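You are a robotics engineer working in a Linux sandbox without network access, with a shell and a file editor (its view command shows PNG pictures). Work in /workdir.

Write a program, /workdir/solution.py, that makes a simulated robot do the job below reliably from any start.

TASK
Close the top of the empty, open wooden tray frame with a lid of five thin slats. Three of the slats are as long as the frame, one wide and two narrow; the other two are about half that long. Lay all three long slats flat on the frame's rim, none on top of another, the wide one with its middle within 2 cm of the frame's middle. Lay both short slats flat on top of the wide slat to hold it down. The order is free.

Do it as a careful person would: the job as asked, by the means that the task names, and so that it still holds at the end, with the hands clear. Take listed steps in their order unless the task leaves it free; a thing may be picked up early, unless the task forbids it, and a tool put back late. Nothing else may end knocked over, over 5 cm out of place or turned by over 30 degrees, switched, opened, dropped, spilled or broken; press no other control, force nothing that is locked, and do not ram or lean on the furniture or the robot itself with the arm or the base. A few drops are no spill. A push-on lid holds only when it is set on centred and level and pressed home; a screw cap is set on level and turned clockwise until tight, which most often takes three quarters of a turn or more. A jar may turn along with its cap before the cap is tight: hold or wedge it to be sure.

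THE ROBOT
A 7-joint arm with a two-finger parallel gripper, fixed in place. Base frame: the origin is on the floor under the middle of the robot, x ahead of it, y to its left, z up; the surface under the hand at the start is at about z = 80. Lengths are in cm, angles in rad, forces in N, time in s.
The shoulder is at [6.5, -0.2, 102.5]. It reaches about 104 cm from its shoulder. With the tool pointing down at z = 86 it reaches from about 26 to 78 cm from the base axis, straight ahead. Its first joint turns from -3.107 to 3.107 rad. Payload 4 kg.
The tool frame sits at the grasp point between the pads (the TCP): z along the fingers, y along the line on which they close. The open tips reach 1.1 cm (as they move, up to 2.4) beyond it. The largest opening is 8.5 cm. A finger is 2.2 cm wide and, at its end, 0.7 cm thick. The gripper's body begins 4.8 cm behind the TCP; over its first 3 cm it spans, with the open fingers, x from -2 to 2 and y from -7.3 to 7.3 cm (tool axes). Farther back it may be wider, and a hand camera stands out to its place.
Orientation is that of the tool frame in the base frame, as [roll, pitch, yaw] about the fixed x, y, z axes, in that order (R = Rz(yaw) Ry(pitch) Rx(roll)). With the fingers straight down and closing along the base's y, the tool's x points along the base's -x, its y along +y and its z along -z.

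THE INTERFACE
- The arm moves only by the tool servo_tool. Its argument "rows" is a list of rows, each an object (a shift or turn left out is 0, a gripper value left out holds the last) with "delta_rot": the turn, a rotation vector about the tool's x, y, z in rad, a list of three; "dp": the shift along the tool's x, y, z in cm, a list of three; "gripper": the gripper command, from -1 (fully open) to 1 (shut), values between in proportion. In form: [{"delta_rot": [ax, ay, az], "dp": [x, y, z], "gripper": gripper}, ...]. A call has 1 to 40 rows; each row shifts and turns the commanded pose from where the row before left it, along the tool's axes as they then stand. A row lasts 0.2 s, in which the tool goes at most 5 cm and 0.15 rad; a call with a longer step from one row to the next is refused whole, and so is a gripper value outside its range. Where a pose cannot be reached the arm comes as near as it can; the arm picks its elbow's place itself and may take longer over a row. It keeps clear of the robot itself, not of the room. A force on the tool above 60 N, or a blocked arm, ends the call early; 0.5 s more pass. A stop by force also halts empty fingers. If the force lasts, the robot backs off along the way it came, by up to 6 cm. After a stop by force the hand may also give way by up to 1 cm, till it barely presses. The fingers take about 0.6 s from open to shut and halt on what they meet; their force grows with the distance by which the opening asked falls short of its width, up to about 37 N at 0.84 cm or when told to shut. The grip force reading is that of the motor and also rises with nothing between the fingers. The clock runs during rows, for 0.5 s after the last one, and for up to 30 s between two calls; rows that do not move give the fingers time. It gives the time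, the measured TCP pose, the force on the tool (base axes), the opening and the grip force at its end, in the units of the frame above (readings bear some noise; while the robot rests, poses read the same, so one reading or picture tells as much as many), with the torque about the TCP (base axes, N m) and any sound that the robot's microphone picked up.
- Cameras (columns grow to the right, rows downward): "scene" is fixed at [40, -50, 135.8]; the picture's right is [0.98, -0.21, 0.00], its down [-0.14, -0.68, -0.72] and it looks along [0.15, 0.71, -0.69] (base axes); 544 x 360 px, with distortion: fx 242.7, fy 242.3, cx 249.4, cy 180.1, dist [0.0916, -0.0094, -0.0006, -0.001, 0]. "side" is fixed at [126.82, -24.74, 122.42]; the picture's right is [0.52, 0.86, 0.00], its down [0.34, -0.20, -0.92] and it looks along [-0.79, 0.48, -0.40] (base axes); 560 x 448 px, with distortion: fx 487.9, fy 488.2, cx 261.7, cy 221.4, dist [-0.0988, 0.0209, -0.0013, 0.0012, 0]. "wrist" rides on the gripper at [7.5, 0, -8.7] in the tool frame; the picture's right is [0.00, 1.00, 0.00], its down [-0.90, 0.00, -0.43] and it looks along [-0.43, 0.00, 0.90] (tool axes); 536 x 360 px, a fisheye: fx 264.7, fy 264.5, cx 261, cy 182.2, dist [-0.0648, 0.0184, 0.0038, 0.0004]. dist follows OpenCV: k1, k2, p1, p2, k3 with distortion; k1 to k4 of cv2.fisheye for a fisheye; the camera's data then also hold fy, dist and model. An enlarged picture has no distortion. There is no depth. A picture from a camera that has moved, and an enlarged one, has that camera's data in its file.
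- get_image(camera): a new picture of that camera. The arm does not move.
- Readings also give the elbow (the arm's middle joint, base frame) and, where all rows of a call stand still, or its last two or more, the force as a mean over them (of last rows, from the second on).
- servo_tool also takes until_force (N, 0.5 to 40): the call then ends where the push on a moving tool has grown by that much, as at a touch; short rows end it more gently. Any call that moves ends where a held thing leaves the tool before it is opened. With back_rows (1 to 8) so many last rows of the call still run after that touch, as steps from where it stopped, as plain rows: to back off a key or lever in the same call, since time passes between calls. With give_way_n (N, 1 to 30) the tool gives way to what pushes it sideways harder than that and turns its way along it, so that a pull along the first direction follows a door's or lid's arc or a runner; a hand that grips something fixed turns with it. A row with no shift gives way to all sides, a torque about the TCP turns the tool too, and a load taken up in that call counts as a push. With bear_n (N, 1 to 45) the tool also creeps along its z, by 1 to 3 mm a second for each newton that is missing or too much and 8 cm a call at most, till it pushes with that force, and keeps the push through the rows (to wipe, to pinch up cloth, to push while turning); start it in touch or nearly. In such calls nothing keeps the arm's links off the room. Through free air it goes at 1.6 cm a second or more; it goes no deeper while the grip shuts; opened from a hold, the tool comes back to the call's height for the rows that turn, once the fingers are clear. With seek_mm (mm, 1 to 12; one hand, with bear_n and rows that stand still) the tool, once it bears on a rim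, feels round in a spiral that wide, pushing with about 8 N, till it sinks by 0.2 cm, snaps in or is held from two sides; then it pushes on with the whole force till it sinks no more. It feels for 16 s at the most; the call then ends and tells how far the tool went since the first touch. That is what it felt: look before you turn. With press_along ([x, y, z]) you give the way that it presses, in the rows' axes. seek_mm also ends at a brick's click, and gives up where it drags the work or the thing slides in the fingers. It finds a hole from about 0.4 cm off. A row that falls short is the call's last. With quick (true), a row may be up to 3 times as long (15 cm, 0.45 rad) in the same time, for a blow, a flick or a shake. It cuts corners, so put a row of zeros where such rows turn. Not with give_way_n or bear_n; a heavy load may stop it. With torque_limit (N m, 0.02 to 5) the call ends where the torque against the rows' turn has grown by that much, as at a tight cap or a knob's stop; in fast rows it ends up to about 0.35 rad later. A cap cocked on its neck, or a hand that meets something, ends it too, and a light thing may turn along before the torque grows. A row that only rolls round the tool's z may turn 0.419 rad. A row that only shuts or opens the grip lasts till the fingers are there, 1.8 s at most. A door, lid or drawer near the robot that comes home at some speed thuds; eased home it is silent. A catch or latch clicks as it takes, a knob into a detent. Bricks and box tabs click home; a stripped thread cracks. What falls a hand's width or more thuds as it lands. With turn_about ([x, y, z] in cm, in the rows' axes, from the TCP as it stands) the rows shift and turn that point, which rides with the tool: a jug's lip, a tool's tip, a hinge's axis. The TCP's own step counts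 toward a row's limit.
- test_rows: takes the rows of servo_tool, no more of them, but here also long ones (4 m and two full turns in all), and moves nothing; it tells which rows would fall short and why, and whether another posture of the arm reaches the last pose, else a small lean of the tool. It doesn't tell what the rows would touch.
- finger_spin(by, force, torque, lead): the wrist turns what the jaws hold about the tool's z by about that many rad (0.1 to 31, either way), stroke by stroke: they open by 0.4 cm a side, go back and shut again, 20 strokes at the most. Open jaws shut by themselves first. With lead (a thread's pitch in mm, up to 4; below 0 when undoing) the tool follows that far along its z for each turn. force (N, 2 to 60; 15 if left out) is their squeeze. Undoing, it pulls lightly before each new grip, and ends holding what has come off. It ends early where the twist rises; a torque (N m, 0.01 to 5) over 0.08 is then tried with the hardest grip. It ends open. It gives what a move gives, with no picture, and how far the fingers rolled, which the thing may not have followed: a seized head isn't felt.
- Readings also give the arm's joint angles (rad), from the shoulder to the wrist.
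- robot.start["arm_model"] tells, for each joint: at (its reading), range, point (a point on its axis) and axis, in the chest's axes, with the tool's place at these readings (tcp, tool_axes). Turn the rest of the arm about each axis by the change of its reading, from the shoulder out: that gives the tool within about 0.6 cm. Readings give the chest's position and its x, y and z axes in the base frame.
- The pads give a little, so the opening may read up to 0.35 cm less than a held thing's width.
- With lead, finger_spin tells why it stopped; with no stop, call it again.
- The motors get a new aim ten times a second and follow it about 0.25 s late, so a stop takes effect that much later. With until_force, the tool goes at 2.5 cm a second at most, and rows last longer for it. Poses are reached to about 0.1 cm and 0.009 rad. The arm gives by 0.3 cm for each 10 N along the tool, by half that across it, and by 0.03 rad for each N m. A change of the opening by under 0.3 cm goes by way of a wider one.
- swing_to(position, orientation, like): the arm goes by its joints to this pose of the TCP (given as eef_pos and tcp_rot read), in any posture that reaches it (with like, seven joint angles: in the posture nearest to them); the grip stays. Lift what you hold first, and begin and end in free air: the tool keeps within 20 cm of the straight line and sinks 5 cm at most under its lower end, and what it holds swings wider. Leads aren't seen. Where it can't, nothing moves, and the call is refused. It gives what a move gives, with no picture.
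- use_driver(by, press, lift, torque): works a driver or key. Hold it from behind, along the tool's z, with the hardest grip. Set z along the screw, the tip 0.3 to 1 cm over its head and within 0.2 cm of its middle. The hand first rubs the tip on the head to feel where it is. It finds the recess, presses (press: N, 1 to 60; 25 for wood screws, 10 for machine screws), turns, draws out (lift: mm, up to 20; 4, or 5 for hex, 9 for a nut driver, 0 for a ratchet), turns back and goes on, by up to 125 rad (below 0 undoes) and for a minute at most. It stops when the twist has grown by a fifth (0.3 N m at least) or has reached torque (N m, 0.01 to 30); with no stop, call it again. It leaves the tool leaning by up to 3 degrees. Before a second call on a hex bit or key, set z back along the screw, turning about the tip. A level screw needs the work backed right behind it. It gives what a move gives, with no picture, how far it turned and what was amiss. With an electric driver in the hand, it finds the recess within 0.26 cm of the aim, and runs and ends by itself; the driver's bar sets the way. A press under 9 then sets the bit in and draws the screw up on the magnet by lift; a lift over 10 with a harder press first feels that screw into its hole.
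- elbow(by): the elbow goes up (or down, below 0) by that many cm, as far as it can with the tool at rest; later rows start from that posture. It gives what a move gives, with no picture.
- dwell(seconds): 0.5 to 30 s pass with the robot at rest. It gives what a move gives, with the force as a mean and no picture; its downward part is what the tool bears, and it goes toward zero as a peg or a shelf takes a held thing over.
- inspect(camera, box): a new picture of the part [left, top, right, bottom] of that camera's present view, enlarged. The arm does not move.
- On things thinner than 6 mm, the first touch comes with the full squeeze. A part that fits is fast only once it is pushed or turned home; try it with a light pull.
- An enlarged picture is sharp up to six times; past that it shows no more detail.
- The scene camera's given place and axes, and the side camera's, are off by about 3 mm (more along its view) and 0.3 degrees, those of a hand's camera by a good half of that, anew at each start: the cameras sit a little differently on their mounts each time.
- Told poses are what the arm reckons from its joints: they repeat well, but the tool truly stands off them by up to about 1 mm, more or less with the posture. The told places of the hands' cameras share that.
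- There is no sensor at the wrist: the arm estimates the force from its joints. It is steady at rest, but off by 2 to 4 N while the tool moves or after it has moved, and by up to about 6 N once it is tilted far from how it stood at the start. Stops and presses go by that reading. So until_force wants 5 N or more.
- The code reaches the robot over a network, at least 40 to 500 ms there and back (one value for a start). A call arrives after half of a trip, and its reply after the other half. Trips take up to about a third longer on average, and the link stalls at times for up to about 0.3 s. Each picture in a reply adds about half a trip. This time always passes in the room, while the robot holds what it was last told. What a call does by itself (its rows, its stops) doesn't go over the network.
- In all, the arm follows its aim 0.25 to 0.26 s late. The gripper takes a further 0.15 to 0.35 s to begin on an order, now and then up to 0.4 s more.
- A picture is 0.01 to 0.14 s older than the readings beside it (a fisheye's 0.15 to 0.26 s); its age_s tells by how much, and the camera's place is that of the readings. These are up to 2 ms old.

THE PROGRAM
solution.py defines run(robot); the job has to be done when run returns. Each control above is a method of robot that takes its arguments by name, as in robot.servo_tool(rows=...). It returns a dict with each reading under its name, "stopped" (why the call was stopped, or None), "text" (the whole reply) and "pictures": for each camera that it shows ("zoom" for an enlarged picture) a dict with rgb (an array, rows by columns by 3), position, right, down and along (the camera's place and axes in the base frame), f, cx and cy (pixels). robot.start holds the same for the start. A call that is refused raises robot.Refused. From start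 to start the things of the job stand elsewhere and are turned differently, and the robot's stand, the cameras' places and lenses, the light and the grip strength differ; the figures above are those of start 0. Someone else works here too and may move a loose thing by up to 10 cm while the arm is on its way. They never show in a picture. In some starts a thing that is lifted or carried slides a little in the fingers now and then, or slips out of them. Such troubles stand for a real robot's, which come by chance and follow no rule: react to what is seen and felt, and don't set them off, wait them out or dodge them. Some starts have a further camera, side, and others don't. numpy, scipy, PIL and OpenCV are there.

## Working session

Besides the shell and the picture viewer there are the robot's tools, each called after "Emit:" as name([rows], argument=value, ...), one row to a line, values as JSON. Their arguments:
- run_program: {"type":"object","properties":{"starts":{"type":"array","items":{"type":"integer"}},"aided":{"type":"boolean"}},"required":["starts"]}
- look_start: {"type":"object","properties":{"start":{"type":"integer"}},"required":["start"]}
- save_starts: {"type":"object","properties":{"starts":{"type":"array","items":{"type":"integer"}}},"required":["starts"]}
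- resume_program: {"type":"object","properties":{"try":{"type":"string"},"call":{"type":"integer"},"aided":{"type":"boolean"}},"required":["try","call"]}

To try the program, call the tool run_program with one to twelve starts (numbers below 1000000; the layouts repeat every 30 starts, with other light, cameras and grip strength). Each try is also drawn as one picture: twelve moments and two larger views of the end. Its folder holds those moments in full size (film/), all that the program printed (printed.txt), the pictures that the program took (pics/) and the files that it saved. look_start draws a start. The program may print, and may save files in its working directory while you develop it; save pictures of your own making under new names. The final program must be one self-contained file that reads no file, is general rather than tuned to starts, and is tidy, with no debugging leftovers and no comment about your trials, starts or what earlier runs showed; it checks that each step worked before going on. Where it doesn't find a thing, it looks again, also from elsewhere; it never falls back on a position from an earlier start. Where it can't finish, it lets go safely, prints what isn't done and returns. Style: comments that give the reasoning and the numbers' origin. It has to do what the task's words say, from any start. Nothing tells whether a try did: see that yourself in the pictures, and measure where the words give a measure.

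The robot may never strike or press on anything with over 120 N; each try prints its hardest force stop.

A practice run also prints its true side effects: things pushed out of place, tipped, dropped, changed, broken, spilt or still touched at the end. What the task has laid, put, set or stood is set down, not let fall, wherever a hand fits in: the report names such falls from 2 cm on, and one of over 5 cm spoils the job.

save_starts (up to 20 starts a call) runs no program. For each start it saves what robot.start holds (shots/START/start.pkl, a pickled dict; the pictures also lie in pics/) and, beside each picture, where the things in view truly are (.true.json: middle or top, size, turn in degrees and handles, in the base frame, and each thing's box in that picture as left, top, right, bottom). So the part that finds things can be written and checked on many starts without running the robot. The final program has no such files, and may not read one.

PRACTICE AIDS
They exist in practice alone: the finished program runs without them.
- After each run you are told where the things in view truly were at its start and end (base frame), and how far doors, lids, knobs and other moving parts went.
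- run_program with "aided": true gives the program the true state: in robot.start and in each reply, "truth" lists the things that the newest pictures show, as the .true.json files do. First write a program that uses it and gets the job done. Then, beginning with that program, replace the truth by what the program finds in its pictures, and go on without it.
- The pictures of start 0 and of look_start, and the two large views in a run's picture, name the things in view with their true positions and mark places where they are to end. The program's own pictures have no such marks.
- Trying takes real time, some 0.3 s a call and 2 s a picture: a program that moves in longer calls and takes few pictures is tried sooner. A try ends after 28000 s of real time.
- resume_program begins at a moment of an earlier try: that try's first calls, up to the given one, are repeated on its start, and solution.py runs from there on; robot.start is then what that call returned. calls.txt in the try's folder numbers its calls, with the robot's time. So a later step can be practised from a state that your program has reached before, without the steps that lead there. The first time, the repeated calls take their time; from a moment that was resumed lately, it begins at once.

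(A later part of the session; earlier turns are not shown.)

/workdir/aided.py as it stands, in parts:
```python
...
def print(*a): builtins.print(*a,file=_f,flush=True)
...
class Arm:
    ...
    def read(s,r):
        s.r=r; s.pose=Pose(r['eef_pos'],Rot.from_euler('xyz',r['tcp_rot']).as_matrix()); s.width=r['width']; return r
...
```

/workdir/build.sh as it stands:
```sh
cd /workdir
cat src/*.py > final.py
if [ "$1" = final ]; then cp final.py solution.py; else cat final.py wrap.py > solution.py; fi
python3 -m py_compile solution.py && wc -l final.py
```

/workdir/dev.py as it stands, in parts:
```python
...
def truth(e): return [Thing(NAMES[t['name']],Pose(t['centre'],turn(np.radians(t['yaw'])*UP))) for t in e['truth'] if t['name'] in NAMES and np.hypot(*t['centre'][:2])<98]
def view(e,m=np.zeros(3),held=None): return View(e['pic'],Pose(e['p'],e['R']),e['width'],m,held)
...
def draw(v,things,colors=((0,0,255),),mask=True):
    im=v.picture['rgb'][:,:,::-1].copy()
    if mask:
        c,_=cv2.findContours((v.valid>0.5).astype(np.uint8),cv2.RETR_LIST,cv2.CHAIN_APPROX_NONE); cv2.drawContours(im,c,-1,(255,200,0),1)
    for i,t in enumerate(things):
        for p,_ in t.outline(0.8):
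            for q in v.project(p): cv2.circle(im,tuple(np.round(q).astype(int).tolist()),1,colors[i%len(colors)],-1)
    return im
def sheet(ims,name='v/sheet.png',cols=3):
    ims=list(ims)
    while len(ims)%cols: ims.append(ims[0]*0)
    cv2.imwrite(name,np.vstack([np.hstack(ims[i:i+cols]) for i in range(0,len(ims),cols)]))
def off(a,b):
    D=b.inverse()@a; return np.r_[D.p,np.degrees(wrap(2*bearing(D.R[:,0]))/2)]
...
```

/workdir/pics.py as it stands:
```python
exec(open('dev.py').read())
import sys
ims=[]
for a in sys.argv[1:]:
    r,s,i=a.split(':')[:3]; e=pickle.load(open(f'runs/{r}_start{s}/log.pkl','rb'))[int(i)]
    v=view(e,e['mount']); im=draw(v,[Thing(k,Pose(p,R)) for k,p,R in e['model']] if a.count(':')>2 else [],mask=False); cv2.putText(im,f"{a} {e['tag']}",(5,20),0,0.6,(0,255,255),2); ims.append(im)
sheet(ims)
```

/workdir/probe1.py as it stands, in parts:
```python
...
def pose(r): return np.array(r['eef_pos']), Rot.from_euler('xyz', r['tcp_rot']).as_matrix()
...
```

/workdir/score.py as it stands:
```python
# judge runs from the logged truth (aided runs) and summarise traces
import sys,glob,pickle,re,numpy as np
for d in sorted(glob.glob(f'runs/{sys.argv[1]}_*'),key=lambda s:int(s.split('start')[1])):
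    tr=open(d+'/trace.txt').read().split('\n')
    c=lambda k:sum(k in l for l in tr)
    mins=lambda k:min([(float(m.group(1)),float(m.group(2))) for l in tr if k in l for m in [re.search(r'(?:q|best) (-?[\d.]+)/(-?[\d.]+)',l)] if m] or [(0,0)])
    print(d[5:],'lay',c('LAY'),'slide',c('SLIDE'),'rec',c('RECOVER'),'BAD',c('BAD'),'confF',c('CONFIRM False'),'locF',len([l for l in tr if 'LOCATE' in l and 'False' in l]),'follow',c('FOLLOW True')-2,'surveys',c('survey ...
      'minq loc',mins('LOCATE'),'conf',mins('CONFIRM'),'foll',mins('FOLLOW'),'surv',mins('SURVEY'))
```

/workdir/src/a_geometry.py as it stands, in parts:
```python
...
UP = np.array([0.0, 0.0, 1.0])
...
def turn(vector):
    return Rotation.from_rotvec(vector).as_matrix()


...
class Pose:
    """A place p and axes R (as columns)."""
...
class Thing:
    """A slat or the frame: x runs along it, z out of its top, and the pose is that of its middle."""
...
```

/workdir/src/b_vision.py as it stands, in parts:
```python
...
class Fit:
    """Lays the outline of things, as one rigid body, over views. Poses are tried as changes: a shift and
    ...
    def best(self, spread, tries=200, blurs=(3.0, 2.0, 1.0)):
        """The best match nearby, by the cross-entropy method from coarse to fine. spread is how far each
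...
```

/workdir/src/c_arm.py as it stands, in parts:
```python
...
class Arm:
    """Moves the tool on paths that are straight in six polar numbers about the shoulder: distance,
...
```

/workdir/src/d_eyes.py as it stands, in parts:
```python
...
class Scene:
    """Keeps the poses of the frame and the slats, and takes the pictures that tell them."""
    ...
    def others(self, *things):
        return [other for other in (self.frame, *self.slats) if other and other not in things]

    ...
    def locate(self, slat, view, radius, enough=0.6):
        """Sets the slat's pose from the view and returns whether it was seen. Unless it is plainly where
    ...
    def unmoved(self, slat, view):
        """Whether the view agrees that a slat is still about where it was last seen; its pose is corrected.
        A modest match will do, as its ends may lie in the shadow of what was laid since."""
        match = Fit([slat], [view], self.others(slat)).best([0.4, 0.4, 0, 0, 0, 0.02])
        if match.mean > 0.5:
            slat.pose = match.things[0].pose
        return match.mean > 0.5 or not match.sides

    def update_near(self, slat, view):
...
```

```bash
cd /workdir && python3 - <<'E'
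def sub(f,a,b):
    s=open(f).read(); assert s.count(a)==1,(f,a,s.count(a)); open(f,'w').write(s.replace(a,b))
sub('src/d_eyes.py','''        """Whether the view agrees that a slat is still about where it was last seen; its pose is corrected.
        A modest match will do, as its ends may lie in the shadow of what was laid since."""
        match = Fit([slat], [view], self.others(slat)).best([0.4, 0.4, 0, 0, 0, 0.02])
        if match.mean > 0.5:
            slat.pose = match.things[0].pose
        return match.mean > 0.5 or not match.sides
''','''        """Whether the view agrees that a slat is still about where it was last seen. A modest match will
        do, as its ends may lie in the shadow of what was laid since; only a clear one corrects its pose."""
        match = Fit([slat], [view], self.others(slat)).best([0.4, 0.4, 0, 0, 0, 0.02])
        if match.mean > 0.6 and match.weakest > 0.2:
            slat.pose = match.things[0].pose
        return match.mean > 0.45 or not match.sides
''')
E
cat > t9.py <<'E'
# replay: search for slats that lie tilted or piled, from a wrong belief
exec(open('dev.py').read())
import sys
rng=np.random.default_rng(0)
seen=set()
for d in sorted(sum([glob.glob(f'runs/{a}*/log.pkl') for a in sys.argv[1:]],[])):
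    L=pickle.load(open(d,'rb'))
    for i,e in enumerate(L):
        odd=[t for t in e['truth'] if 'slat' in t['name'] and 2<t['tilt']<178]
        for t in odd:
            print(d,i,e['tag'],t['name'],np.round(t['centre'],1),t['tilt'],t['yaw'],[k for k in t.keys()] if not seen else '',np.round(e['p'],0)); seen.add(1)
E
python3 t9.py 00 | head -70
```

```text
runs/006_start0/log.pkl 6 carried long slat [54.  39.8 89.3] 3 -45.0 ['name', 'centre', 'size', 'yaw', 'tilt', 'foot_top_z'] [56. 37. 91.]
runs/006_start0/log.pkl 15 carried long slat [45.6 31.6 89.9] 8 135.0  [42. 34. 92.]
runs/007_start11/log.pkl 17 carried long slat [49.1 35.1 89.9] 9 -45.0  [44. 40. 92.]
runs/007_start13/log.pkl 19 carried long slat [48.8 22.2 89.4] 8 -28.0  [49. 22. 92.]
runs/007_start16/log.pkl 15 carried long slat [19.8 28.4 89.8] 8 -57.0  [18. 31. 92.]
runs/007_start2/log.pkl 21 carried long slat [29.  23.1 89.8] 8 138.0  [31. 21. 91.]
runs/007_start24/log.pkl 18 carried long slat [57.6 42.4 89.5] 9 -140.0  [54. 40. 92.]
runs/007_start27/log.pkl 10 carried wide slat [ 59.1 -15.3  89.4] 4 -90.0  [ 59. -19.  91.]
runs/007_start27/log.pkl 15 carried long slat [ 54.5 -15.2  89.9] 8 90.0  [ 54. -14.  92.]
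runs/007_start4/log.pkl 6 carried long slat [62.6 44.  89.9] 6 -47.0  [65. 41. 91.]
runs/007_start4/log.pkl 13 carried wide slat [57.7 39.4 89.5] 3 -47.0  [60. 37. 91.]
runs/007_start4/log.pkl 18 carried long slat [54.3 36.1 89.8] 8 -47.0  [56. 34. 92.]
runs/007_start5/log.pkl 17 carried long slat [54.4 20.1 89.8] 8 -90.0  [54. 24. 92.]
runs/007_start8/log.pkl 5 lifted long slat [68.7  0.6 89.2] 4 31.0  [72.  2. 91.]
runs/007_start8/log.pkl 6 carried long slat [64.6 41.  89.4] 6 133.0  [62. 43. 92.]
runs/007_start8/log.pkl 16 carried long slat [56.2 33.5 89.8] 8 132.0  [57. 32. 92.]
runs/007_start8/log.pkl 26 slat wide slat [60.  40.3 83.3] 13 -46.0  [51. 49. 95.]
runs/007_start8/log.pkl 26 slat short slat [64.4 35.8 83.1] 13 134.0  [51. 49. 95.]
runs/007_start8/log.pkl 27 slat wide slat [59.7 40.5 83.4] 14 -49.0  [51. 49. 95.]
runs/007_start8/log.pkl 27 slat short slat [62.9 35.6 83.2] 14 123.0  [51. 49. 95.]
runs/007_start8/log.pkl 28 slat wide slat [60.3 40.1 83.3] 13 -50.0  [51. 49. 95.]
runs/007_start8/log.pkl 28 slat short slat [63.2 35.1 83.2] 13 112.0  [51. 49. 95.]
runs/007_start8/log.pkl 29 slat wide slat [60.4 40.2 83.3] 13 -51.0  [51. 49. 95.]
runs/007_start8/log.pkl 29 slat short slat [63.4 35.4 83.2] 13 117.0  [51. 49. 95.]
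runs/008_start1/log.pkl 27 lay long slat [37.  34.3 88.8] 6 139.0  [37. 34. 91.]
runs/008_start2/log.pkl 20 lay long slat [29.1 23.1 89.1] 6 137.0  [32. 20. 91.]
runs/009_start12/log.pkl 12 lay wide slat [48.9 34.7 88.3] 8 -45.0  [47. 36. 90.]
runs/009_start12/log.pkl 17 lay long slat [46.5 32.1 89.4] 14 -45.0  [42. 36. 91.]
runs/009_start13/log.pkl 15 lay wide slat [50.8 26.3 87.9] 5 -27.0  [50. 27. 91.]
runs/009_start21/log.pkl 28 lay long slat [45.8 31.1 89.1] 12 -45.0  [43. 34. 91.]
runs/009_start24/log.pkl 17 lay long slat [57.5 42.6 89.1] 12 -139.0  [55. 41. 91.]
runs/009_start25/log.pkl 22 lay short slat [67.5 35.6 88.7] 6 -123.0  [67. 36. 91.]
runs/009_start27/log.pkl 22 lay long slat [ 54.4 -14.8  89.4] 8 90.0  [ 54. -13.  91.]
runs/009_start3/log.pkl 17 lay long slat [45.8 28.3 89.1] 6 146.0  [44. 30. 91.]
runs/009_start3/log.pkl 32 find long slat [56.9 47.  80.9] 171 147.0  [ 48.  29. 100.]
runs/009_start3/log.pkl 33 find long slat [56.9 47.  80.9] 171 147.0  [ 48.  29. 111.]
runs/009_start3/log.pkl 34 find long slat [56.9 47.  80.9] 171 147.0  [ 56.  44. 100.]
runs/009_start3/log.pkl 35 find long slat [56.9 47.  80.9] 171 147.0  [57. 46. 96.]
runs/009_start3/log.pkl 36 check_lid long slat [56.9 47.  80.9] 171 147.0  [ 51.  33. 100.]
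runs/009_start3/log.pkl 37 find long slat [56.9 47.  80.9] 171 147.0  [ 54.  38. 100.]
runs/009_start3/log.pkl 38 find long slat [56.9 47.  80.9] 171 147.0  [ 52.  36. 111.]
runs/009_start3/log.pkl 39 find long slat [56.9 47.  80.9] 171 147.0  [ 56.  44. 101.]
runs/009_start3/log.pkl 40 find long slat [56.9 47.  80.9] 171 147.0  [ 51.  33. 101.]
runs/009_start3/log.pkl 41 find long slat [56.9 47.  80.9] 171 147.0  [ 51.  33. 112.]
runs/009_start3/log.pkl 42 find long slat [56.9 47.  80.9] 171 147.0  [ 50.  32. 103.]
runs/009_start3/log.pkl 43 find long slat [56.9 47.  80.9] 171 147.0  [ 50.  32. 114.]
runs/009_start3/log.pkl 44 find long slat [56.9 47.  80.9] 171 147.0  [ 50.  32. 103.]
runs/009_start3/log.pkl 45 find long slat [56.9 47.  80.9] 171 147.0  [ 50.  32. 114.]
runs/009_start3/log.pkl 46 find long slat [56.9 47.  80.9] 171 147.0  [ 50.  32. 103.]
runs/009_start3/log.pkl 47 find long slat [56.9 47.  80.9] 171 147.0  [ 50.  32. 114.]
runs/009_start7/log.pkl 54 lay long slat [45.5 31.4 89.1] 6 135.0  [45. 32. 91.]
runs/009_start8/log.pkl 8 lay long slat [64.9 41.2 88. ] 4 -47.0  [65. 41. 90.]
runs/009_start8/log.pkl 28 lay wide slat [59.7 36.7 88.9] 6 132.0  [58. 38. 90.]
runs/009_start8/log.pkl 34 lay long slat [56.3 33.4 88.8] 10 132.0  [56. 33. 91.]
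```

```bash
cd /workdir && cat > t9.py <<'E'
# replay: search for slats that lie tilted or piled, from a wrong belief
exec(open('dev.py').read())
import sys
rng=np.random.default_rng(0)
ims=[]
for d,i,kind,guess in [('009_start3',32,'narrow',(50,40)),('009_start3',33,'narrow',(50,40)),('009_start3',34,'narrow',(55,44)),('009_start3',38,'narrow',(50,40)),('007_start8',26,'wide',(58,38)),('007_start8',28,'wide',(58,38))]:
    e=pickle.load(open(f'runs/{d}/log.pkl','rb'))[i]
    T=truth(e); S=Scene(Stub,Arm(Stub)); S.frame=[t for t in T if t.kind=='frame'][0]
    tilt={tuple(t['centre']):t['tilt'] for t in e['truth']}
    flat=[t for t in T if t.kind!='frame' and not 2<tilt[tuple(t.pose.p)]<178]
    tr=[t for t in T if t.kind==kind and t not in flat][0]
    s=Thing(kind,Pose([*guess,80.6],turn(UP*0.3)))
    S.slats=flat+[s]; v=view(e,e.get('mount',np.zeros(3)))
    t0=time.time(); ok=S.locate(s,v,14)
    print(d,i,ok,off(s.pose,tr.pose),np.degrees(s.pose.slope),tilt[tuple(tr.pose.p)],time.time()-t0)
    ims.append(draw(v,[s],mask=False))
sheet(ims)
E
python3 t9.py
```

```text
009_start3 32 True [ 0.25 -0.08 -0.3  -0.01] 0.0 171 2.185746431350708
009_start3 33 True [ 0.29 -0.27 -0.3  -0.13] 8.537736462515939e-07 171 1.8470954895019531
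009_start3 34 True [ 0.14 -0.17 -0.3   0.25] 8.537736462515939e-07 171 1.9203131198883057
009_start3 38 True [ 0.23 -0.21 -0.3   0.24] 8.537736462515939e-07 171 1.9777166843414307
007_start8 26 False [ 0.27 -3.04 -2.7  63.19] 8.537736462515939e-07 13 1.9268221855163574
007_start8 28 False [ 0.13 -3.11 -2.7  67.19] 8.537736462515939e-07 13 2.1643333435058594
```

View /workdir/v/sheet.png

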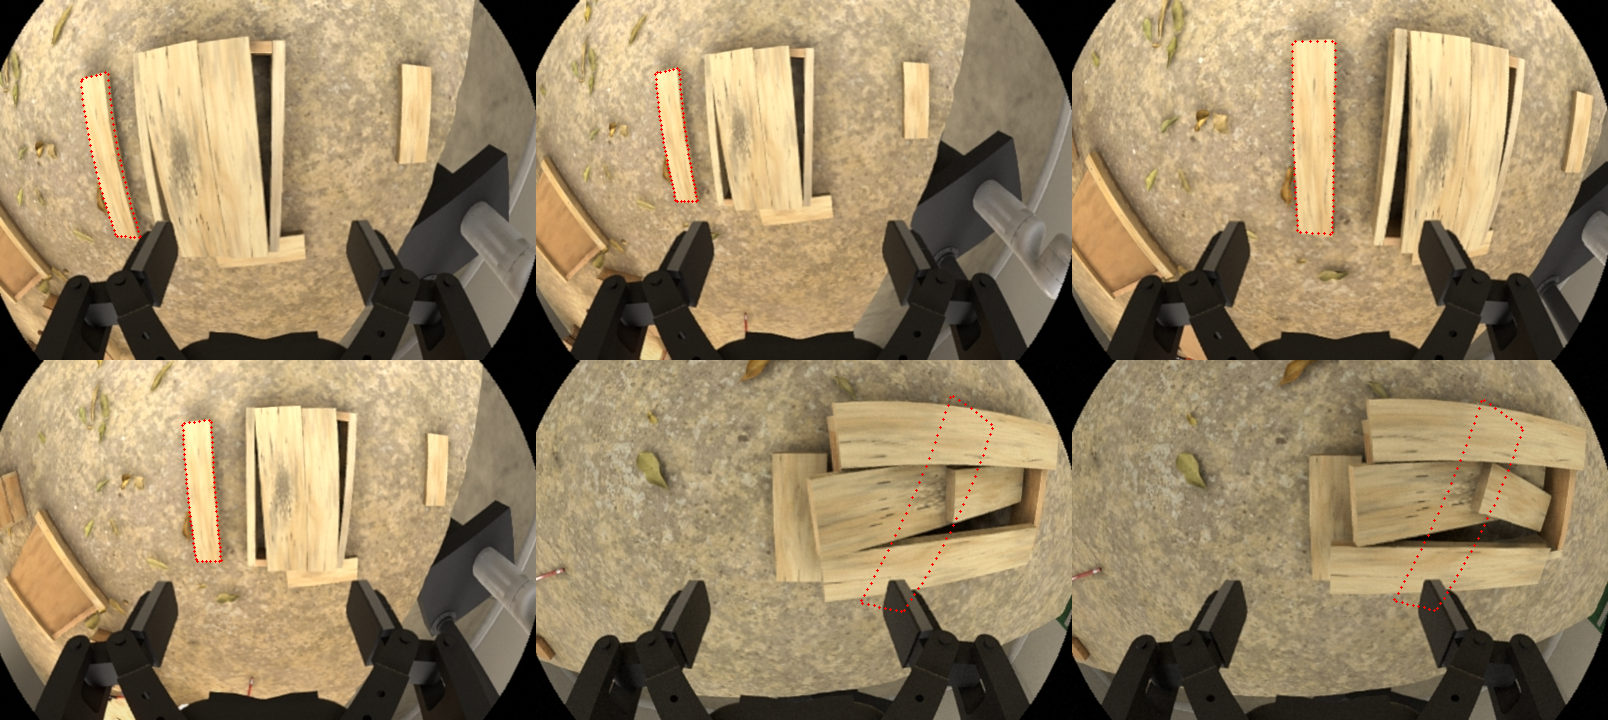

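```bash
cd /workdir && sh build.sh
```

```text
1088 final.py
```

Emit:
run_program(starts=[3,8,11,25,6,9,10,14,15,17], aided=true)

```text
start 3: the program ran to its end; ended at 226 s after 126 calls; force stops 0; side effects: none; picture: runs/010_start3/film.png
truly, at the start (base frame, cm): long slat middle [82.0, 7.8, 80.6], turned -137.0 degrees; tray frame middle [49.5, 33.9, 82.3], turned -35.0 degrees; long slat middle [53.0, -7.1, 80.6], turned 154.0 degrees; wide slat middle [0.1, 44.8, 80.6], turned 135.0 degrees; short slat middle [39.7, 11.0, 80.6], turned -30.0 degrees; short slat middle [25.4, 31.7, 80.6], turned 86.0 degrees; dry leaf middle [75.6, 24.7, 80.2], turned 66.0 degrees; dry leaf middle [54.9, 44.7, 80.3], turned 78.0 degrees; dry leaf middle [53.0, 51.9, 80.5], turned -16.0 degrees; dry leaf middle [77.8, 40.8, 80.5], turned 106.0 degrees
truly, at the end (base frame, cm): long slat middle [46.6, 29.6, 85.2], turned 145.0 degrees; tray frame middle [49.5, 33.9, 82.3], turned -35.0 degrees; long slat middle [52.4, 38.4, 85.2], turned 145.0 degrees; wide slat middle [49.6, 34.0, 85.2], turned -35.0 degrees; short slat middle [55.1, 30.3, 86.4], turned -35.0 degrees; short slat middle [44.0, 37.9, 86.4], turned -35.0 degrees; dry leaf middle [54.9, 44.7, 80.3], turned 78.0 degrees; dry leaf middle [53.0, 51.9, 80.5], turned -16.0 degrees; dry leaf middle [38.8, 55.8, 80.5], turned 71.0 degrees; dry leaf middle [75.6, 24.7, 80.2], turned 66.0 degrees; dry leaf middle [65.9, 55.4, 80.4], turned -178.0 degrees; dry leaf middle [77.8, 40.8, 80.5], turned 106.0 degrees; dry leaf middle [67.8, 57.8, 80.7], turned -78.0 degrees; dry leaf middle [51.7, 63.4, 80.2], turned 36.0 degrees; dry leaf middle [63.1, 66.2, 80.3], turned 164.0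 degrees; dry leaf middle [70.8, 62.4, 80.4], turned 82.0 degrees
Setback with a narrow slat: the slat slipped out of the fingers
The lid is laid.

start 8: the program ran to its end; ended at 250 s after 113 calls; force stops 0; side effects: none; picture: runs/010_start8/film.png
truly, at the start (base frame, cm): long slat middle [85.4, 17.4, 80.6], turned -89.0 degrees; tray frame middle [61.2, 37.8, 82.3], turned 133.0 degrees; long slat middle [68.8, 0.6, 80.6], turned 31.0 degrees; wide slat middle [24.2, 47.9, 80.6], turned 135.0 degrees; short slat middle [57.9, 11.7, 80.6], turned 154.0 degrees; short slat middle [48.5, 49.6, 80.6], turned 35.0 degrees; dry leaf middle [45.9, 62.8, 80.5], turned 71.0 degrees
truly, at the end (base frame, cm): long slat middle [57.4, 34.3, 85.2], turned 132.0 degrees; tray frame middle [61.2, 37.8, 82.3], turned 133.0 degrees; long slat middle [65.2, 41.4, 85.2], turned -48.0 degrees; wide slat middle [61.3, 37.9, 85.2], turned -48.0 degrees; short slat middle [65.7, 32.8, 86.4], turned 133.0 degrees; short slat middle [56.7, 42.7, 86.4], turned -47.0 degrees; dry leaf middle [62.0, 51.8, 80.3], turned 78.0 degrees; dry leaf middle [82.7, 31.8, 80.2], turned 66.0 degrees; dry leaf middle [60.1, 58.9, 80.5], turned -16.0 degrees; dry leaf middle [84.9, 47.8, 80.5], turned 106.0 degrees; dry leaf middle [72.9, 62.5, 80.4], turned -178.0 degrees; dry leaf middle [45.9, 62.8, 80.5], turned 71.0 degrees; dry leaf middle [74.8, 64.9, 80.7], turned -78.0 degrees; dry leaf middle [58.7, 70.5, 80.2], turned 36.0 degrees; dry leaf middle [85.3, 63.3, 80.4], turned -55.0 degrees; dry leaf middle [89.4, 59.3, 80.4], turned 160.0 degrees
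The lid is laid.

start 11: the program ran to its end; ended at 221 s after 106 calls; force stops 0; side effects: none; picture: runs/010_start11/film.png
truly, at the start (base frame, cm): long slat middle [91.3, 19.0, 80.6], turned 58.0 degrees; tray frame middle [53.7, 39.6, 82.3], turned 135.0 degrees; long slat middle [63.5, 4.7, 80.6], turned 174.0 degrees; wide slat middle [14.1, 44.5, 80.6], turned 135.0 degrees; short slat middle [53.0, 18.3, 80.6], turned 62.0 degrees; short slat middle [32.8, 34.1, 80.6], turned -120.0 degrees; dry leaf middle [45.9, 62.8, 80.5], turned 71.0 degrees; dry leaf middle [62.0, 51.8, 80.3], turned 78.0 degrees
truly, at the end (base frame, cm): long slat middle [50.2, 35.7, 85.2], turned -46.0 degrees; tray frame middle [53.7, 39.6, 82.3], turned 135.0 degrees; long slat middle [57.7, 43.3, 85.2], turned 134.0 degrees; wide slat middle [53.9, 39.5, 85.2], turned -46.0 degrees; short slat middle [58.5, 34.8, 86.4], turned -45.0 degrees; short slat middle [49.0, 44.4, 86.4], turned -46.0 degrees; dry leaf middle [62.0, 51.8, 80.3], turned 78.0 degrees; dry leaf middle [60.1, 58.9, 80.5], turned -16.0 degrees; dry leaf middle [45.9, 62.8, 80.5], turned 71.0 degrees; dry leaf middle [82.7, 31.8, 80.2], turned 66.0 degrees; dry leaf middle [72.9, 62.5, 80.4], turned -178.0 degrees; dry leaf middle [84.9, 47.8, 80.5], turned 106.0 degrees; dry leaf middle [58.7, 70.5, 80.2], turned 36.0 degrees; dry leaf middle [74.8, 64.9, 80.7], turned -78.0 degrees; dry leaf middle [70.2, 73.3, 80.3], turned 164.0 degrees; dry leaf middle [77.8, 69.5, 80.4], turned 82.0 degrees
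The lid is laid.

start 25: the program ran to its end; ended at 198 s after 106 calls; force stops 0; side effects: none; picture: runs/010_start25/film.png
truly, at the start (base frame, cm): long slat middle [87.3, 16.0, 80.6], turned -107.0 degrees; tray frame middle [64.1, 29.7, 82.3], turned 57.0 degrees; long slat middle [65.3, -7.4, 80.6], turned 100.0 degrees; wide slat middle [25.4, 71.9, 80.6], turned 135.0 degrees; short slat middle [43.9, 11.8, 80.6], turned -99.0 degrees; short slat middle [51.5, 41.6, 80.6], turned -158.0 degrees
truly, at the end (base frame, cm): long slat middle [59.8, 32.9, 85.2], turned -123.0 degrees; tray frame middle [64.1, 29.7, 82.3], turned 57.0 degrees; long slat middle [68.6, 26.9, 85.2], turned -123.0 degrees; wide slat middle [64.2, 29.8, 85.2], turned 57.0 degrees; short slat middle [60.3, 24.1, 86.4], turned -123.0 degrees; short slat middle [67.5, 35.5, 86.4], turned -123.0 degrees; dry leaf middle [62.0, 44.7, 80.3], turned 78.0 degrees; dry leaf middle [82.7, 24.7, 80.2], turned 66.0 degrees; dry leaf middle [60.1, 51.9, 80.5], turned -16.0 degrees; dry leaf middle [84.9, 40.8, 80.5], turned 106.0 degrees; dry leaf middle [72.9, 55.4, 80.4], turned -178.0 degrees; dry leaf middle [74.8, 57.8, 80.7], turned -78.0 degrees; dry leaf middle [45.9, 55.7, 80.5], turned 71.0 degrees; dry leaf middle [50.4, 58.7, 80.2], turned 70.0 degrees; dry leaf middle [58.7, 63.4, 80.2], turned 36.0 degrees; dry leaf middle [85.3, 56.2, 80.4], turned -55.0 degrees
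The lid is laid.

start 6: the program ran to its end; ended at 218 s after 106 calls; force stops 0; side effects: none; picture: runs/010_start6/film.png
truly, at the start (base frame, cm): long slat middle [75.9, 8.5, 80.6], turned 137.0 degrees; tray frame middle [53.7, 32.5, 82.3], turned 135.0 degrees; long slat middle [52.4, 6.4, 80.6], turned -136.0 degrees; wide slat middle [30.5, 48.2, 80.6], turned 135.0 degrees; short slat middle [46.6, 17.0, 80.6], turned 59.0 degrees; short slat middle [28.7, 33.7, 80.6], turned 22.0 degrees; dry leaf middle [45.9, 55.7, 80.5], turned 71.0 degrees; dry leaf middle [60.1, 51.9, 80.5], turned -16.0 degrees
truly, at the end (base frame, cm): long slat middle [50.0, 28.8, 85.2], turned 135.0 degrees; tray frame middle [53.7, 32.5, 82.3], turned 135.0 degrees; long slat middle [57.7, 36.2, 85.2], turned 135.0 degrees; wide slat middle [53.8, 32.5, 85.2], turned -45.0 degrees; short slat middle [58.6, 27.7, 86.4], turned -45.0 degrees; short slat middle [49.1, 37.3, 86.4], turned -45.0 degrees; dry leaf middle [62.0, 44.7, 80.3], turned 78.0 degrees; dry leaf middle [60.1, 51.9, 80.5], turned -16.0 degrees; dry leaf middle [45.9, 55.7, 80.5], turned 71.0 degrees; dry leaf middle [82.7, 24.7, 80.2], turned 66.0 degrees; dry leaf middle [72.9, 55.4, 80.4], turned -178.0 degrees; dry leaf middle [84.9, 40.8, 80.5], turned 106.0 degrees; dry leaf middle [58.7, 63.4, 80.2], turned 36.0 degrees; dry leaf middle [74.8, 57.8, 80.7], turned -78.0 degrees; dry leaf middle [70.2, 66.2, 80.3], turned 164.0 degrees; dry leaf middle [77.8, 62.4, 80.4], turned 82.0 degrees
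The lid is laid.

start 9: the program ran to its end; ended at 224 s after 106 calls; force stops 0; side effects: none; picture: runs/010_start9/film.png
truly, at the start (base frame, cm): long slat middle [73.5, 9.9, 80.6], turned -178.0 degrees; tray frame middle [48.2, 39.7, 82.3], turned -38.0 degrees; long slat middle [49.6, 11.7, 80.6], turned -138.0 degrees; wide slat middle [25.3, 57.0, 80.6], turned 135.0 degrees; short slat middle [42.4, 18.4, 80.6], turned -135.0 degrees; short slat middle [35.0, 29.9, 80.6], turned 171.0 degrees
truly, at the end (base frame, cm): long slat middle [45.0, 35.5, 85.2], turned 141.0 degrees; tray frame middle [48.2, 39.7, 82.3], turned -38.0 degrees; long slat middle [51.7, 43.8, 85.2], turned 141.0 degrees; wide slat middle [48.5, 39.6, 85.2], turned -39.0 degrees; short slat middle [53.5, 35.5, 86.4], turned 141.0 degrees; short slat middle [43.0, 43.9, 86.4], turned 141.0 degrees; dry leaf middle [58.4, 48.3, 80.3], turned 78.0 degrees; dry leaf middle [56.5, 55.4, 80.5], turned -16.0 degrees; dry leaf middle [42.3, 59.3, 80.5], turned 71.0 degrees; dry leaf middle [46.9, 62.2, 80.2], turned 70.0 degrees; dry leaf middle [69.4, 59.0, 80.4], turned -178.0 degrees; dry leaf middle [55.2, 66.9, 80.2], turned 36.0 degrees; dry leaf middle [71.3, 61.3, 80.7], turned -78.0 degrees; dry leaf middle [79.2, 28.3, 80.2], turned 66.0 degrees; dry leaf middle [81.4, 44.3, 80.5], turned 106.0 degrees; dry leaf middle [66.6, 69.8, 80.3], turned 164.0 degrees
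The lid is laid.

start 10: the program ran to its end; ended at 221 s after 106 calls; force stops 0; side effects: none; picture: runs/010_start10/film.png
truly, at the start (base frame, cm): long slat middle [84.5, 22.0, 80.6], turned 74.0 degrees; tray frame middle [46.7, 39.6, 82.3], turned 135.0 degrees; long slat middle [61.1, 24.3, 80.6], turned -155.0 degrees; wide slat middle [14.4, 50.6, 80.6], turned 135.0 degrees; short slat middle [42.7, 15.6, 80.6], turned -43.0 degrees; short slat middle [32.6, 30.5, 80.6], turned -24.0 degrees
truly, at the end (base frame, cm): long slat middle [43.0, 36.0, 85.2], turned -45.0 degrees; tray frame middle [46.7, 39.6, 82.3], turned 135.0 degrees; long slat middle [50.6, 43.4, 85.2], turned 135.0 degrees; wide slat middle [46.9, 39.5, 85.2], turned -45.0 degrees; short slat middle [51.6, 34.9, 86.4], turned -45.0 degrees; short slat middle [42.0, 44.5, 86.4], turned 135.0 degrees; dry leaf middle [54.9, 51.8, 80.3], turned 78.0 degrees; dry leaf middle [53.0, 58.9, 80.5], turned -16.0 degrees; dry leaf middle [38.8, 62.8, 80.5], turned 71.0 degrees; dry leaf middle [75.6, 31.8, 80.2], turned 66.0 degrees; dry leaf middle [65.9, 62.5, 80.4], turned -178.0 degrees; dry leaf middle [77.8, 47.8, 80.5], turned 106.0 degrees; dry leaf middle [51.7, 70.5, 80.2], turned 36.0 degrees; dry leaf middle [67.8, 64.9, 80.7], turned -78.0 degrees; dry leaf middle [63.1, 73.3, 80.3], turned 164.0 degrees; dry leaf middle [70.8, 69.5, 80.4], turned 82.0 degrees
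The lid is laid.

start 14: the program ran to its end; ended at 218 s after 106 calls; force stops 0; side effects: none; picture: runs/010_start14/film.png
truly, at the start (base frame, cm): long slat middle [68.7, 1.0, 80.6], turned 107.0 degrees; tray frame middle [53.7, 39.6, 82.3], turned 135.0 degrees; long slat middle [55.6, 13.6, 80.6], turned -136.0 degrees; wide slat middle [16.8, 47.6, 80.6], turned 135.0 degrees; short slat middle [37.5, 29.3, 80.6], turned 91.0 degrees; short slat middle [33.9, 55.6, 80.6], turned -173.0 degrees
truly, at the end (base frame, cm): long slat middle [50.1, 35.9, 85.2], turned 135.0 degrees; tray frame middle [53.7, 39.6, 82.3], turned 135.0 degrees; long slat middle [57.7, 43.4, 85.2], turned 135.0 degrees; wide slat middle [53.9, 39.7, 85.2], turned -45.0 degrees; short slat middle [58.7, 35.0, 86.4], turned -45.0 degrees; short slat middle [49.0, 44.6, 86.4], turned -45.0 degrees; dry leaf middle [62.0, 51.8, 80.3], turned 78.0 degrees; dry leaf middle [60.1, 58.9, 80.5], turned -16.0 degrees; dry leaf middle [45.9, 62.8, 80.5], turned 71.0 degrees; dry leaf middle [82.7, 31.8, 80.2], turned 66.0 degrees; dry leaf middle [72.9, 62.5, 80.4], turned -178.0 degrees; dry leaf middle [84.9, 47.8, 80.5], turned 106.0 degrees; dry leaf middle [58.7, 70.5, 80.2], turned 36.0 degrees; dry leaf middle [74.8, 64.9, 80.7], turned -78.0 degrees; dry leaf middle [70.2, 73.3, 80.3], turned 164.0 degrees; dry leaf middle [77.8, 69.5, 80.4], turned 82.0 degrees
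The lid is laid.

start 15: the program ran to its end; ended at 260 s after 134 calls; force stops 0; side effects: none; picture: runs/010_start15/film.png
truly, at the start (base frame, cm): long slat middle [73.9, -19.8, 80.6], turned 3.0 degrees; tray frame middle [55.3, 28.4, 82.3], turned 85.0 degrees; long slat middle [36.3, -1.9, 80.6], turned -41.0 degrees; wide slat middle [59.2, 56.6, 80.6], turned 90.0 degrees; short slat middle [33.5, 22.9, 80.6], turned 144.0 degrees; short slat middle [37.3, 48.6, 80.6], turned -103.0 degrees; dry leaf middle [70.4, 27.8, 80.3], turned 33.0 degrees; dry leaf middle [71.0, -1.0, 80.2], turned 21.0 degrees; dry leaf middle [74.1, 34.2, 80.5], turned -61.0 degrees
truly, at the end (base frame, cm): long slat middle [50.1, 28.8, 85.2], turned 85.0 degrees; tray frame middle [55.3, 28.4, 82.3], turned 85.0 degrees; long slat middle [60.7, 28.0, 85.2], turned 85.0 degrees; wide slat middle [55.4, 28.4, 85.2], turned 85.0 degrees; short slat middle [54.8, 21.7, 86.4], turned -94.0 degrees; short slat middle [55.9, 35.1, 86.4], turned -95.0 degrees; dry leaf middle [70.4, 27.8, 80.3], turned 33.0 degrees; dry leaf middle [74.1, 34.2, 80.5], turned -61.0 degrees; dry leaf middle [66.8, 47.0, 80.5], turned 26.0 degrees; dry leaf middle [72.1, 45.9, 80.2], turned 25.0 degrees; dry leaf middle [81.3, 43.3, 80.2], turned -9.0 degrees; dry leaf middle [85.8, 27.7, 80.4], turned 137.0 degrees; dry leaf middle [88.8, 28.0, 80.7], turned -123.0 degrees; dry leaf middle [71.0, -1.0, 80.2], turned 21.0 degrees; dry leaf middle [83.8, 8.8, 80.5], turned 61.0 degrees; dry leaf middle [91.4, 37.2, 80.3], turned 119.0 degrees
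Setback with a narrow slat: the slat slipped out of the fingers
Setback with a short slat: the slat slipped out of the fingers
The lid is laid.

start 17: the program ran to its end; ended at 206 s after 106 calls; force stops 0; side effects: none; picture: runs/010_start17/film.png
truly, at the start (base frame, cm): long slat middle [77.2, 8.3, 80.6], turned -26.0 degrees; tray frame middle [51.0, 37.4, 82.3], turned 132.0 degrees; long slat middle [52.5, 2.1, 80.6], turned -53.0 degrees; wide slat middle [16.2, 51.1, 80.6], turned 135.0 degrees; short slat middle [37.3, 18.0, 80.6], turned 47.0 degrees; short slat middle [27.3, 28.8, 80.6], turned 16.0 degrees; dry leaf middle [42.3, 59.3, 80.5], turned 71.0 degrees; dry leaf middle [56.5, 55.4, 80.5], turned -16.0 degrees
truly, at the end (base frame, cm): long slat middle [47.2, 34.0, 85.2], turned -48.0 degrees; tray frame middle [51.0, 37.4, 82.3], turned 132.0 degrees; long slat middle [55.1, 41.1, 85.2], turned -48.0 degrees; wide slat middle [51.2, 37.5, 85.2], turned -48.0 degrees; short slat middle [55.5, 32.6, 86.4], turned -48.0 degrees; short slat middle [46.6, 42.6, 86.4], turned 132.0 degrees; dry leaf middle [58.4, 48.3, 80.3], turned 78.0 degrees; dry leaf middle [56.5, 55.4, 80.5], turned -16.0 degrees; dry leaf middle [42.3, 59.3, 80.5], turned 71.0 degrees; dry leaf middle [69.4, 59.0, 80.4], turned -178.0 degrees; dry leaf middle [79.2, 28.3, 80.2], turned 66.0 degrees; dry leaf middle [81.4, 44.3, 80.5], turned 106.0 degrees; dry leaf middle [55.2, 66.9, 80.2], turned 36.0 degrees; dry leaf middle [71.3, 61.3, 80.7], turned -78.0 degrees; dry leaf middle [66.6, 69.8, 80.3], turned 164.0 degrees; dry leaf middle [74.3, 65.9, 80.4], turned 82.0 degrees
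The lid is laid.
```

```bash
cd /workdir && python3 score.py 010 && grep -h 'CONFIRM False\|BAD\|FOLLOW True' runs/010_*/trace.txt | grep -v 'FOLLOW True 1 old' | head -20; grep -h 'UNMOVED' runs/010_*/trace.txt | sort -k6 | head -8; grep -h 'FOLLOW False' runs/010_*/trace.txt | sort -k8 | head -8
```

```text
010_start3 lay 6 slide 2 rec 1 BAD 1 confF 1 locF 0 follow 0 surveys 4 minq loc (0.81, 0.51) conf (0.23, 0.09) foll (0.74, 0.69) surv (0.81, 0.42)
010_start6 lay 5 slide 2 rec 0 BAD 0 confF 0 locF 0 follow 0 surveys 4 minq loc (0.78, 0.41) conf (0.86, 0.73) foll (0.73, 0.64) surv (0.85, 0.76)
010_start8 lay 5 slide 3 rec 0 BAD 0 confF 0 locF 0 follow 0 surveys 4 minq loc (0.83, 0.71) conf (0.87, 0.64) foll (0.71, 0.54) surv (0.84, 0.69)
010_start9 lay 5 slide 2 rec 0 BAD 0 confF 0 locF 0 follow 0 surveys 4 minq loc (0.83, 0.58) conf (0.85, 0.58) foll (0.71, 0.66) surv (0.86, 0.76)
010_start10 lay 5 slide 2 rec 0 BAD 0 confF 0 locF 0 follow 0 surveys 4 minq loc (0.77, 0.35) conf (0.87, 0.56) foll (0.62, 0.54) surv (0.84, 0.6)
010_start11 lay 5 slide 2 rec 0 BAD 0 confF 0 locF 0 follow 0 surveys 4 minq loc (0.71, 0.19) conf (0.86, 0.7) foll (0.47, 0.34) surv (0.77, 0.2)
010_start14 lay 5 slide 2 rec 0 BAD 0 confF 0 locF 0 follow 0 surveys 4 minq loc (0.8, 0.56) conf (0.83, 0.64) foll (0.24, 0.12) surv (0.81, 0.69)
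010_start15 lay 7 slide 2 rec 2 BAD 0 confF 0 locF 0 follow 0 surveys 4 minq loc (0.82, 0.49) conf (0.87, 0.58) foll (0.57, 0.41) surv (0.89, 0.67)
010_start17 lay 5 slide 2 rec 0 BAD 0 confF 0 locF 0 follow 0 surveys 4 minq loc (0.77, 0.45) conf (0.88, 0.68) foll (0.26, -0.01) surv (0.83, 0.38)
010_start25 lay 5 slide 2 rec 0 BAD 0 confF 0 locF 0 follow 0 surveys 4 minq loc (0.78, 0.66) conf (0.87, 0.69) foll (0.52, -0.04) surv (0.64, 0.11)
  137   CONFIRM False (best 0.23/0.09) n1 err [-0.53 -5.04  0.  ] 0.4 tilt 0/0 BAD
  198   UNMOVED narrow True (best 0.51/0.01) n1 err [ 0.07 -0.05 -0.  ] 0.2 tilt 0/0
  175   UNMOVED narrow True (best 0.70/0.10) n1 err [ 0.07 -0.05 -0.  ] 0.2 tilt 0/0
  194   UNMOVED narrow True q 0.71/0.27 n1 err [ 0.04 -0.06 -0.  ] -0.1 tilt 0/0
  221   UNMOVED narrow True q 0.73/0.34 n1 err [ 0.05 -0.06 -0.  ] -0.0 tilt 0/0
  147   UNMOVED wide True (best 0.74/0.19) n1 err [ 0.06 -0.02 -0.  ] -0.2 tilt 0/0
  117   UNMOVED narrow True q 0.75/0.52 n1 err [ 0.01 -0.01  0.  ] 0.3 tilt 0/0
  194   UNMOVED narrow True q 0.76/0.41 n1 err [ 0.09 -0.16 -0.  ] 0.4 tilt 0/0
  121   UNMOVED narrow True q 0.76/0.45 n1 err [ 0.03 -0.03 -0.  ] 0.3 tilt 0/0
  128   FOLLOW False 3 old 0.00 new 0.00 [0.03 0.13] (best 0.26/-0.01) n5 err [-0.13  0.03  0.  ] 0.2 tilt 0/0
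  134   FOLLOW False 3 old 0.00 new 0.00 [0.05 0.  ] (best 0.24/0.12) n5 err [-0.01  0.04  0.  ] -0.0 tilt 0/0
  180   FOLLOW False 4 old 0.18 new 0.47 [-0.69  0.48] (best 0.47/0.34) n5 err [ 0.03 -0.07  0.  ] -0.5 tilt 0/0
  127   FOLLOW False 3 old 0.47 new 0.52 [ 0.12 -0.03] (best 0.52/-0.04) n5 err [ 0.02 -0.15 -0.  ] 0.3 tilt 0/0
  181   FOLLOW False 4 old 0.45 new 0.55 [-0.09  0.09] (best 0.62/0.54) n5 err [-0.11  0.    0.  ] 0.2 tilt 0/0
  196   FOLLOW False 4 old 0.45 new 0.57 [0.05 0.12] (best 0.57/0.41) n5 err [-0.04 -0.01 -0.  ] 0.5 tilt 0/0
   86   FOLLOW False 2 old 0.51 new 0.58 [ 0.04 -0.01] (best 0.58/0.49) n5 err [ 0.02 -0.15 -0.  ] 0.3 tilt 0/0
  175   FOLLOW False 4 old 0.60 new 0.61 [0.   0.04] (best 0.61/0.49) n5 err [-0.01  0.04  0.  ] -0.0 tilt 0/0
```

View /workdir/runs/010_start15/film.png

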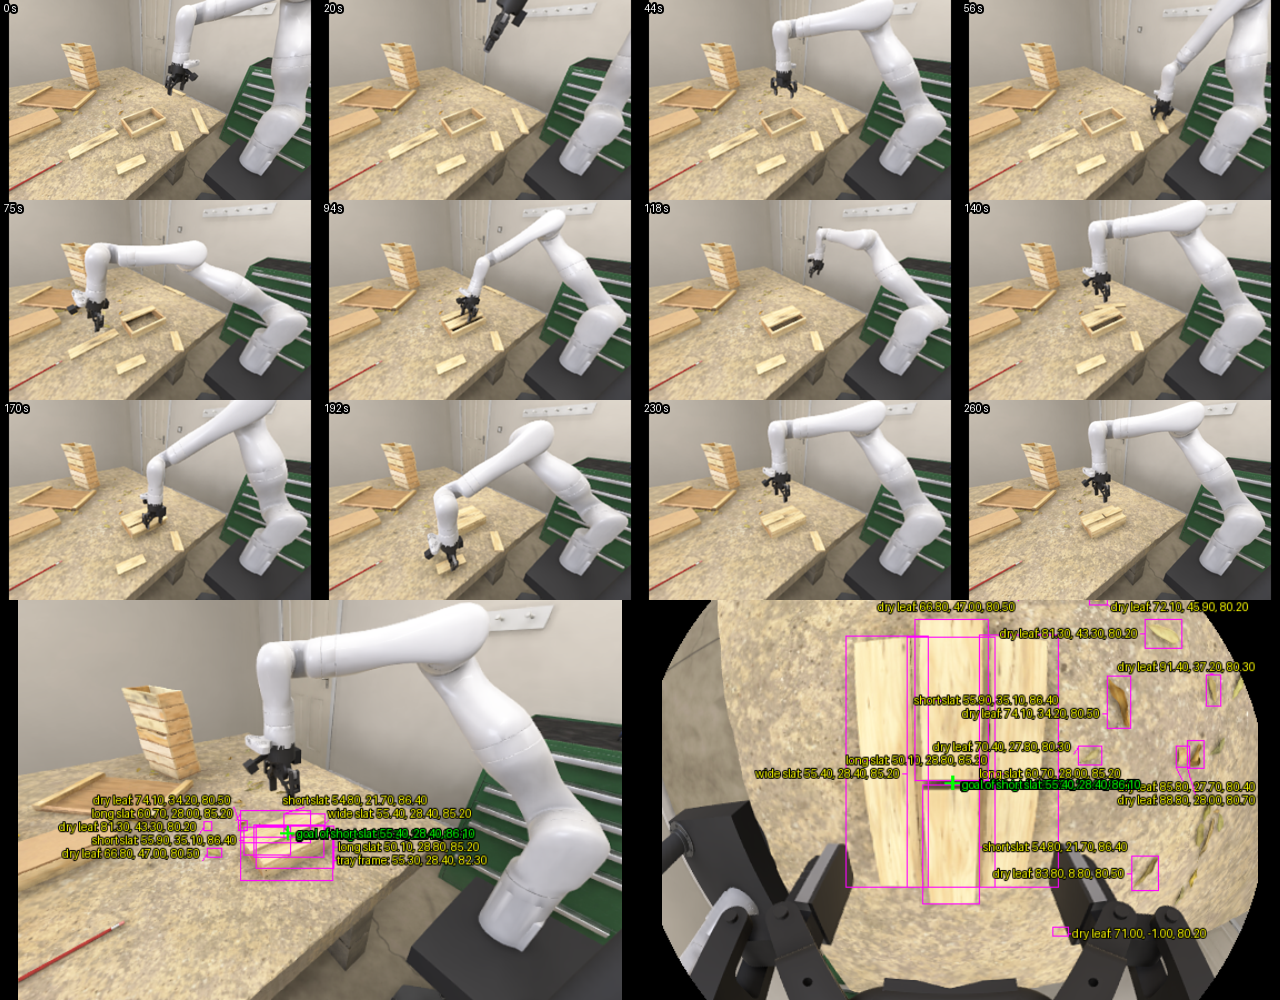

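```bash
cd /workdir && for s in 17 14 11 25 10 15; do echo start $s; grep -B1 'FOLLOW False' runs/010_start$s/trace.txt | grep -A1 'PIC.*lay' | grep -v '^--' | paste - - | cut -c1-130; done
```

```text
start 17
   59   PIC 8 lay	   59   FOLLOW False 1 old 0.76 new 0.87 [-0.31  0.11] (best 0.87/0.80) n2 err [-0.13  0.03  0.  ] 0.2 tilt 0/0
   89   PIC 12 lay	   89   FOLLOW False 2 old 0.73 new 0.75 [0.02 0.03] (best 0.75/0.69) n2 err [-0.13  0.03  0.  ] 0.2 tilt 0/0
  128   PIC 17 lay	  128   FOLLOW False 3 old 0.00 new 0.00 [0.03 0.13] (best 0.26/-0.01) n5 err [-0.13  0.03  0.  ] 0.2 tilt 0/0
  168   PIC 22 lay	  168   FOLLOW False 4 old 0.58 new 0.66 [-0.04  0.04] (best 0.66/0.48) n5 err [-0.13  0.03  0.  ] 0.2 tilt 0/0
  198   PIC 26 lay	  198   FOLLOW False 5 old 0.77 new 0.77 [0.02 0.03] (best 0.77/0.62) n2 err [-0.13  0.03  0.  ] 0.2 tilt 0/0
start 14
   61   PIC 8 lay	   61   FOLLOW False 1 old 0.82 new 0.84 [-0.01 -0.03] (best 0.84/0.73) n2 err [-0.01  0.04  0.  ] -0.0 tilt 0/0
   92   PIC 12 lay	   92   FOLLOW False 2 old 0.73 new 0.74 [0.02 0.02] (best 0.74/0.50) n2 err [-0.01  0.04  0.  ] -0.0 tilt 0/0
  134   PIC 17 lay	  134   FOLLOW False 3 old 0.00 new 0.00 [0.05 0.  ] (best 0.24/0.12) n5 err [-0.01  0.04  0.  ] -0.0 tilt 0/0
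  175   PIC 22 lay	  175   FOLLOW False 4 old 0.60 new 0.61 [0.   0.04] (best 0.61/0.49) n5 err [-0.01  0.04  0.  ] -0.0 tilt 0/0
  209   PIC 26 lay	  209   FOLLOW False 5 old 0.65 new 0.75 [ 0.07 -0.03] (best 0.75/0.50) n2 err [-0.01  0.04  0.  ] -0.0 tilt 0/
start 11
   60   PIC 8 lay	   60   FOLLOW False 1 old 0.67 new 0.74 [-0.22 -0.03] (best 0.74/0.46) n2 err [ 0.03 -0.07  0.  ] -0.5 tilt 0/0
   90   PIC 12 lay	   90   FOLLOW False 2 old 0.76 new 0.77 [-0.01 -0.02] (best 0.77/0.57) n2 err [ 0.03 -0.07  0.  ] -0.5 tilt 0/
  138   PIC 17 lay	  138   FOLLOW False 3 old 0.66 new 0.74 [ 0.23 -0.06] (best 0.74/0.71) n2 err [ 0.03 -0.07  0.  ] -0.5 tilt 0/
  180   PIC 22 lay	  180   FOLLOW False 4 old 0.18 new 0.47 [-0.69  0.48] (best 0.47/0.34) n5 err [ 0.03 -0.07  0.  ] -0.5 tilt 0/
  212   PIC 26 lay	  212   FOLLOW False 5 old 0.71 new 0.77 [-0.04  0.11] (best 0.77/0.67) n2 err [ 0.03 -0.07  0.  ] -0.5 tilt 0/
start 25
   59   PIC 8 lay	   59   FOLLOW False 1 old 0.84 new 0.86 [-0.01 -0.09] (best 0.86/0.68) n2 err [ 0.02 -0.15 -0.  ] 0.3 tilt 0/0
   86   PIC 12 lay	   86   FOLLOW False 2 old 0.51 new 0.58 [ 0.04 -0.01] (best 0.58/0.49) n5 err [ 0.02 -0.15 -0.  ] 0.3 tilt 0/0
  127   PIC 17 lay	  127   FOLLOW False 3 old 0.47 new 0.52 [ 0.12 -0.03] (best 0.52/-0.04) n5 err [ 0.02 -0.15 -0.  ] 0.3 tilt 0/
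  166   PIC 22 lay	  166   FOLLOW False 4 old 0.73 new 0.75 [0.06 0.01] (best 0.75/0.66) n2 err [ 0.02 -0.15 -0.  ] 0.3 tilt 0/0
  189   PIC 26 lay	  189   FOLLOW False 5 old 0.70 new 0.88 [ 0.04 -0.1 ] (best 0.88/0.85) n2 err [ 0.02 -0.15 -0.  ] 0.3 tilt 0/0
start 10
   59   PIC 8 lay	   59   FOLLOW False 1 old 0.64 new 0.76 [-0.2  -0.11] (best 0.76/0.52) n2 err [-0.11  0.    0.  ] 0.2 tilt 0/0
   91   PIC 12 lay	   91   FOLLOW False 2 old 0.78 new 0.76 [-0.02  0.03] (best 0.78/0.64) n2 err [-0.11  0.    0.  ] 0.2 tilt 0/0
  138   PIC 17 lay	  138   FOLLOW False 3 old 0.78 new 0.79 [ 0.06 -0.03] (best 0.79/0.76) n2 err [-0.11  0.    0.  ] 0.2 tilt 0/0
  181   PIC 22 lay	  181   FOLLOW False 4 old 0.45 new 0.55 [-0.09  0.09] (best 0.62/0.54) n5 err [-0.11  0.    0.  ] 0.2 tilt 0/0
  212   PIC 26 lay	  212   FOLLOW False 5 old 0.75 new 0.77 [-0.04  0.  ] (best 0.77/0.66) n2 err [-0.11  0.    0.  ] 0.2 tilt 0/0
start 15
   62   PIC 8 lay	   62   FOLLOW False 1 old 0.79 new 0.85 [-0.1   0.02] (best 0.85/0.72) n2 err [-0.04 -0.01 -0.  ] 0.5 tilt 0/0
   88   PIC 12 lay	   88   FOLLOW False 2 old 0.77 new 0.79 [0.04 0.08] (best 0.79/0.58) n2 err [-0.04 -0.01 -0.  ] 0.5 tilt 0/0
  156   PIC 22 lay	  156   FOLLOW False 3 old 0.72 new 0.75 [ 0.13 -0.01] (best 0.75/0.69) n2 err [-0.04 -0.01 -0.  ] 0.5 tilt 0/0
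  196   PIC 27 lay	  196   FOLLOW False 4 old 0.45 new 0.57 [0.05 0.12] (best 0.57/0.41) n5 err [-0.04 -0.01 -0.  ] 0.5 tilt 0/0
  249   PIC 35 lay	  249   FOLLOW False 5 old 0.80 new 0.82 [ 0.   -0.05] (best 0.82/0.73) n2 err [-0.04 -0.01 -0.  ] 0.5 tilt 0/0
```

```bash
cd /workdir && python3 pics.py 010:17:17:m 010:14:17:m 010:11:22:m 010:25:17:m 010:10:22:m 010:15:27:m 010:17:17 010:11:22 010:10:22
```

```text
(no output)
```

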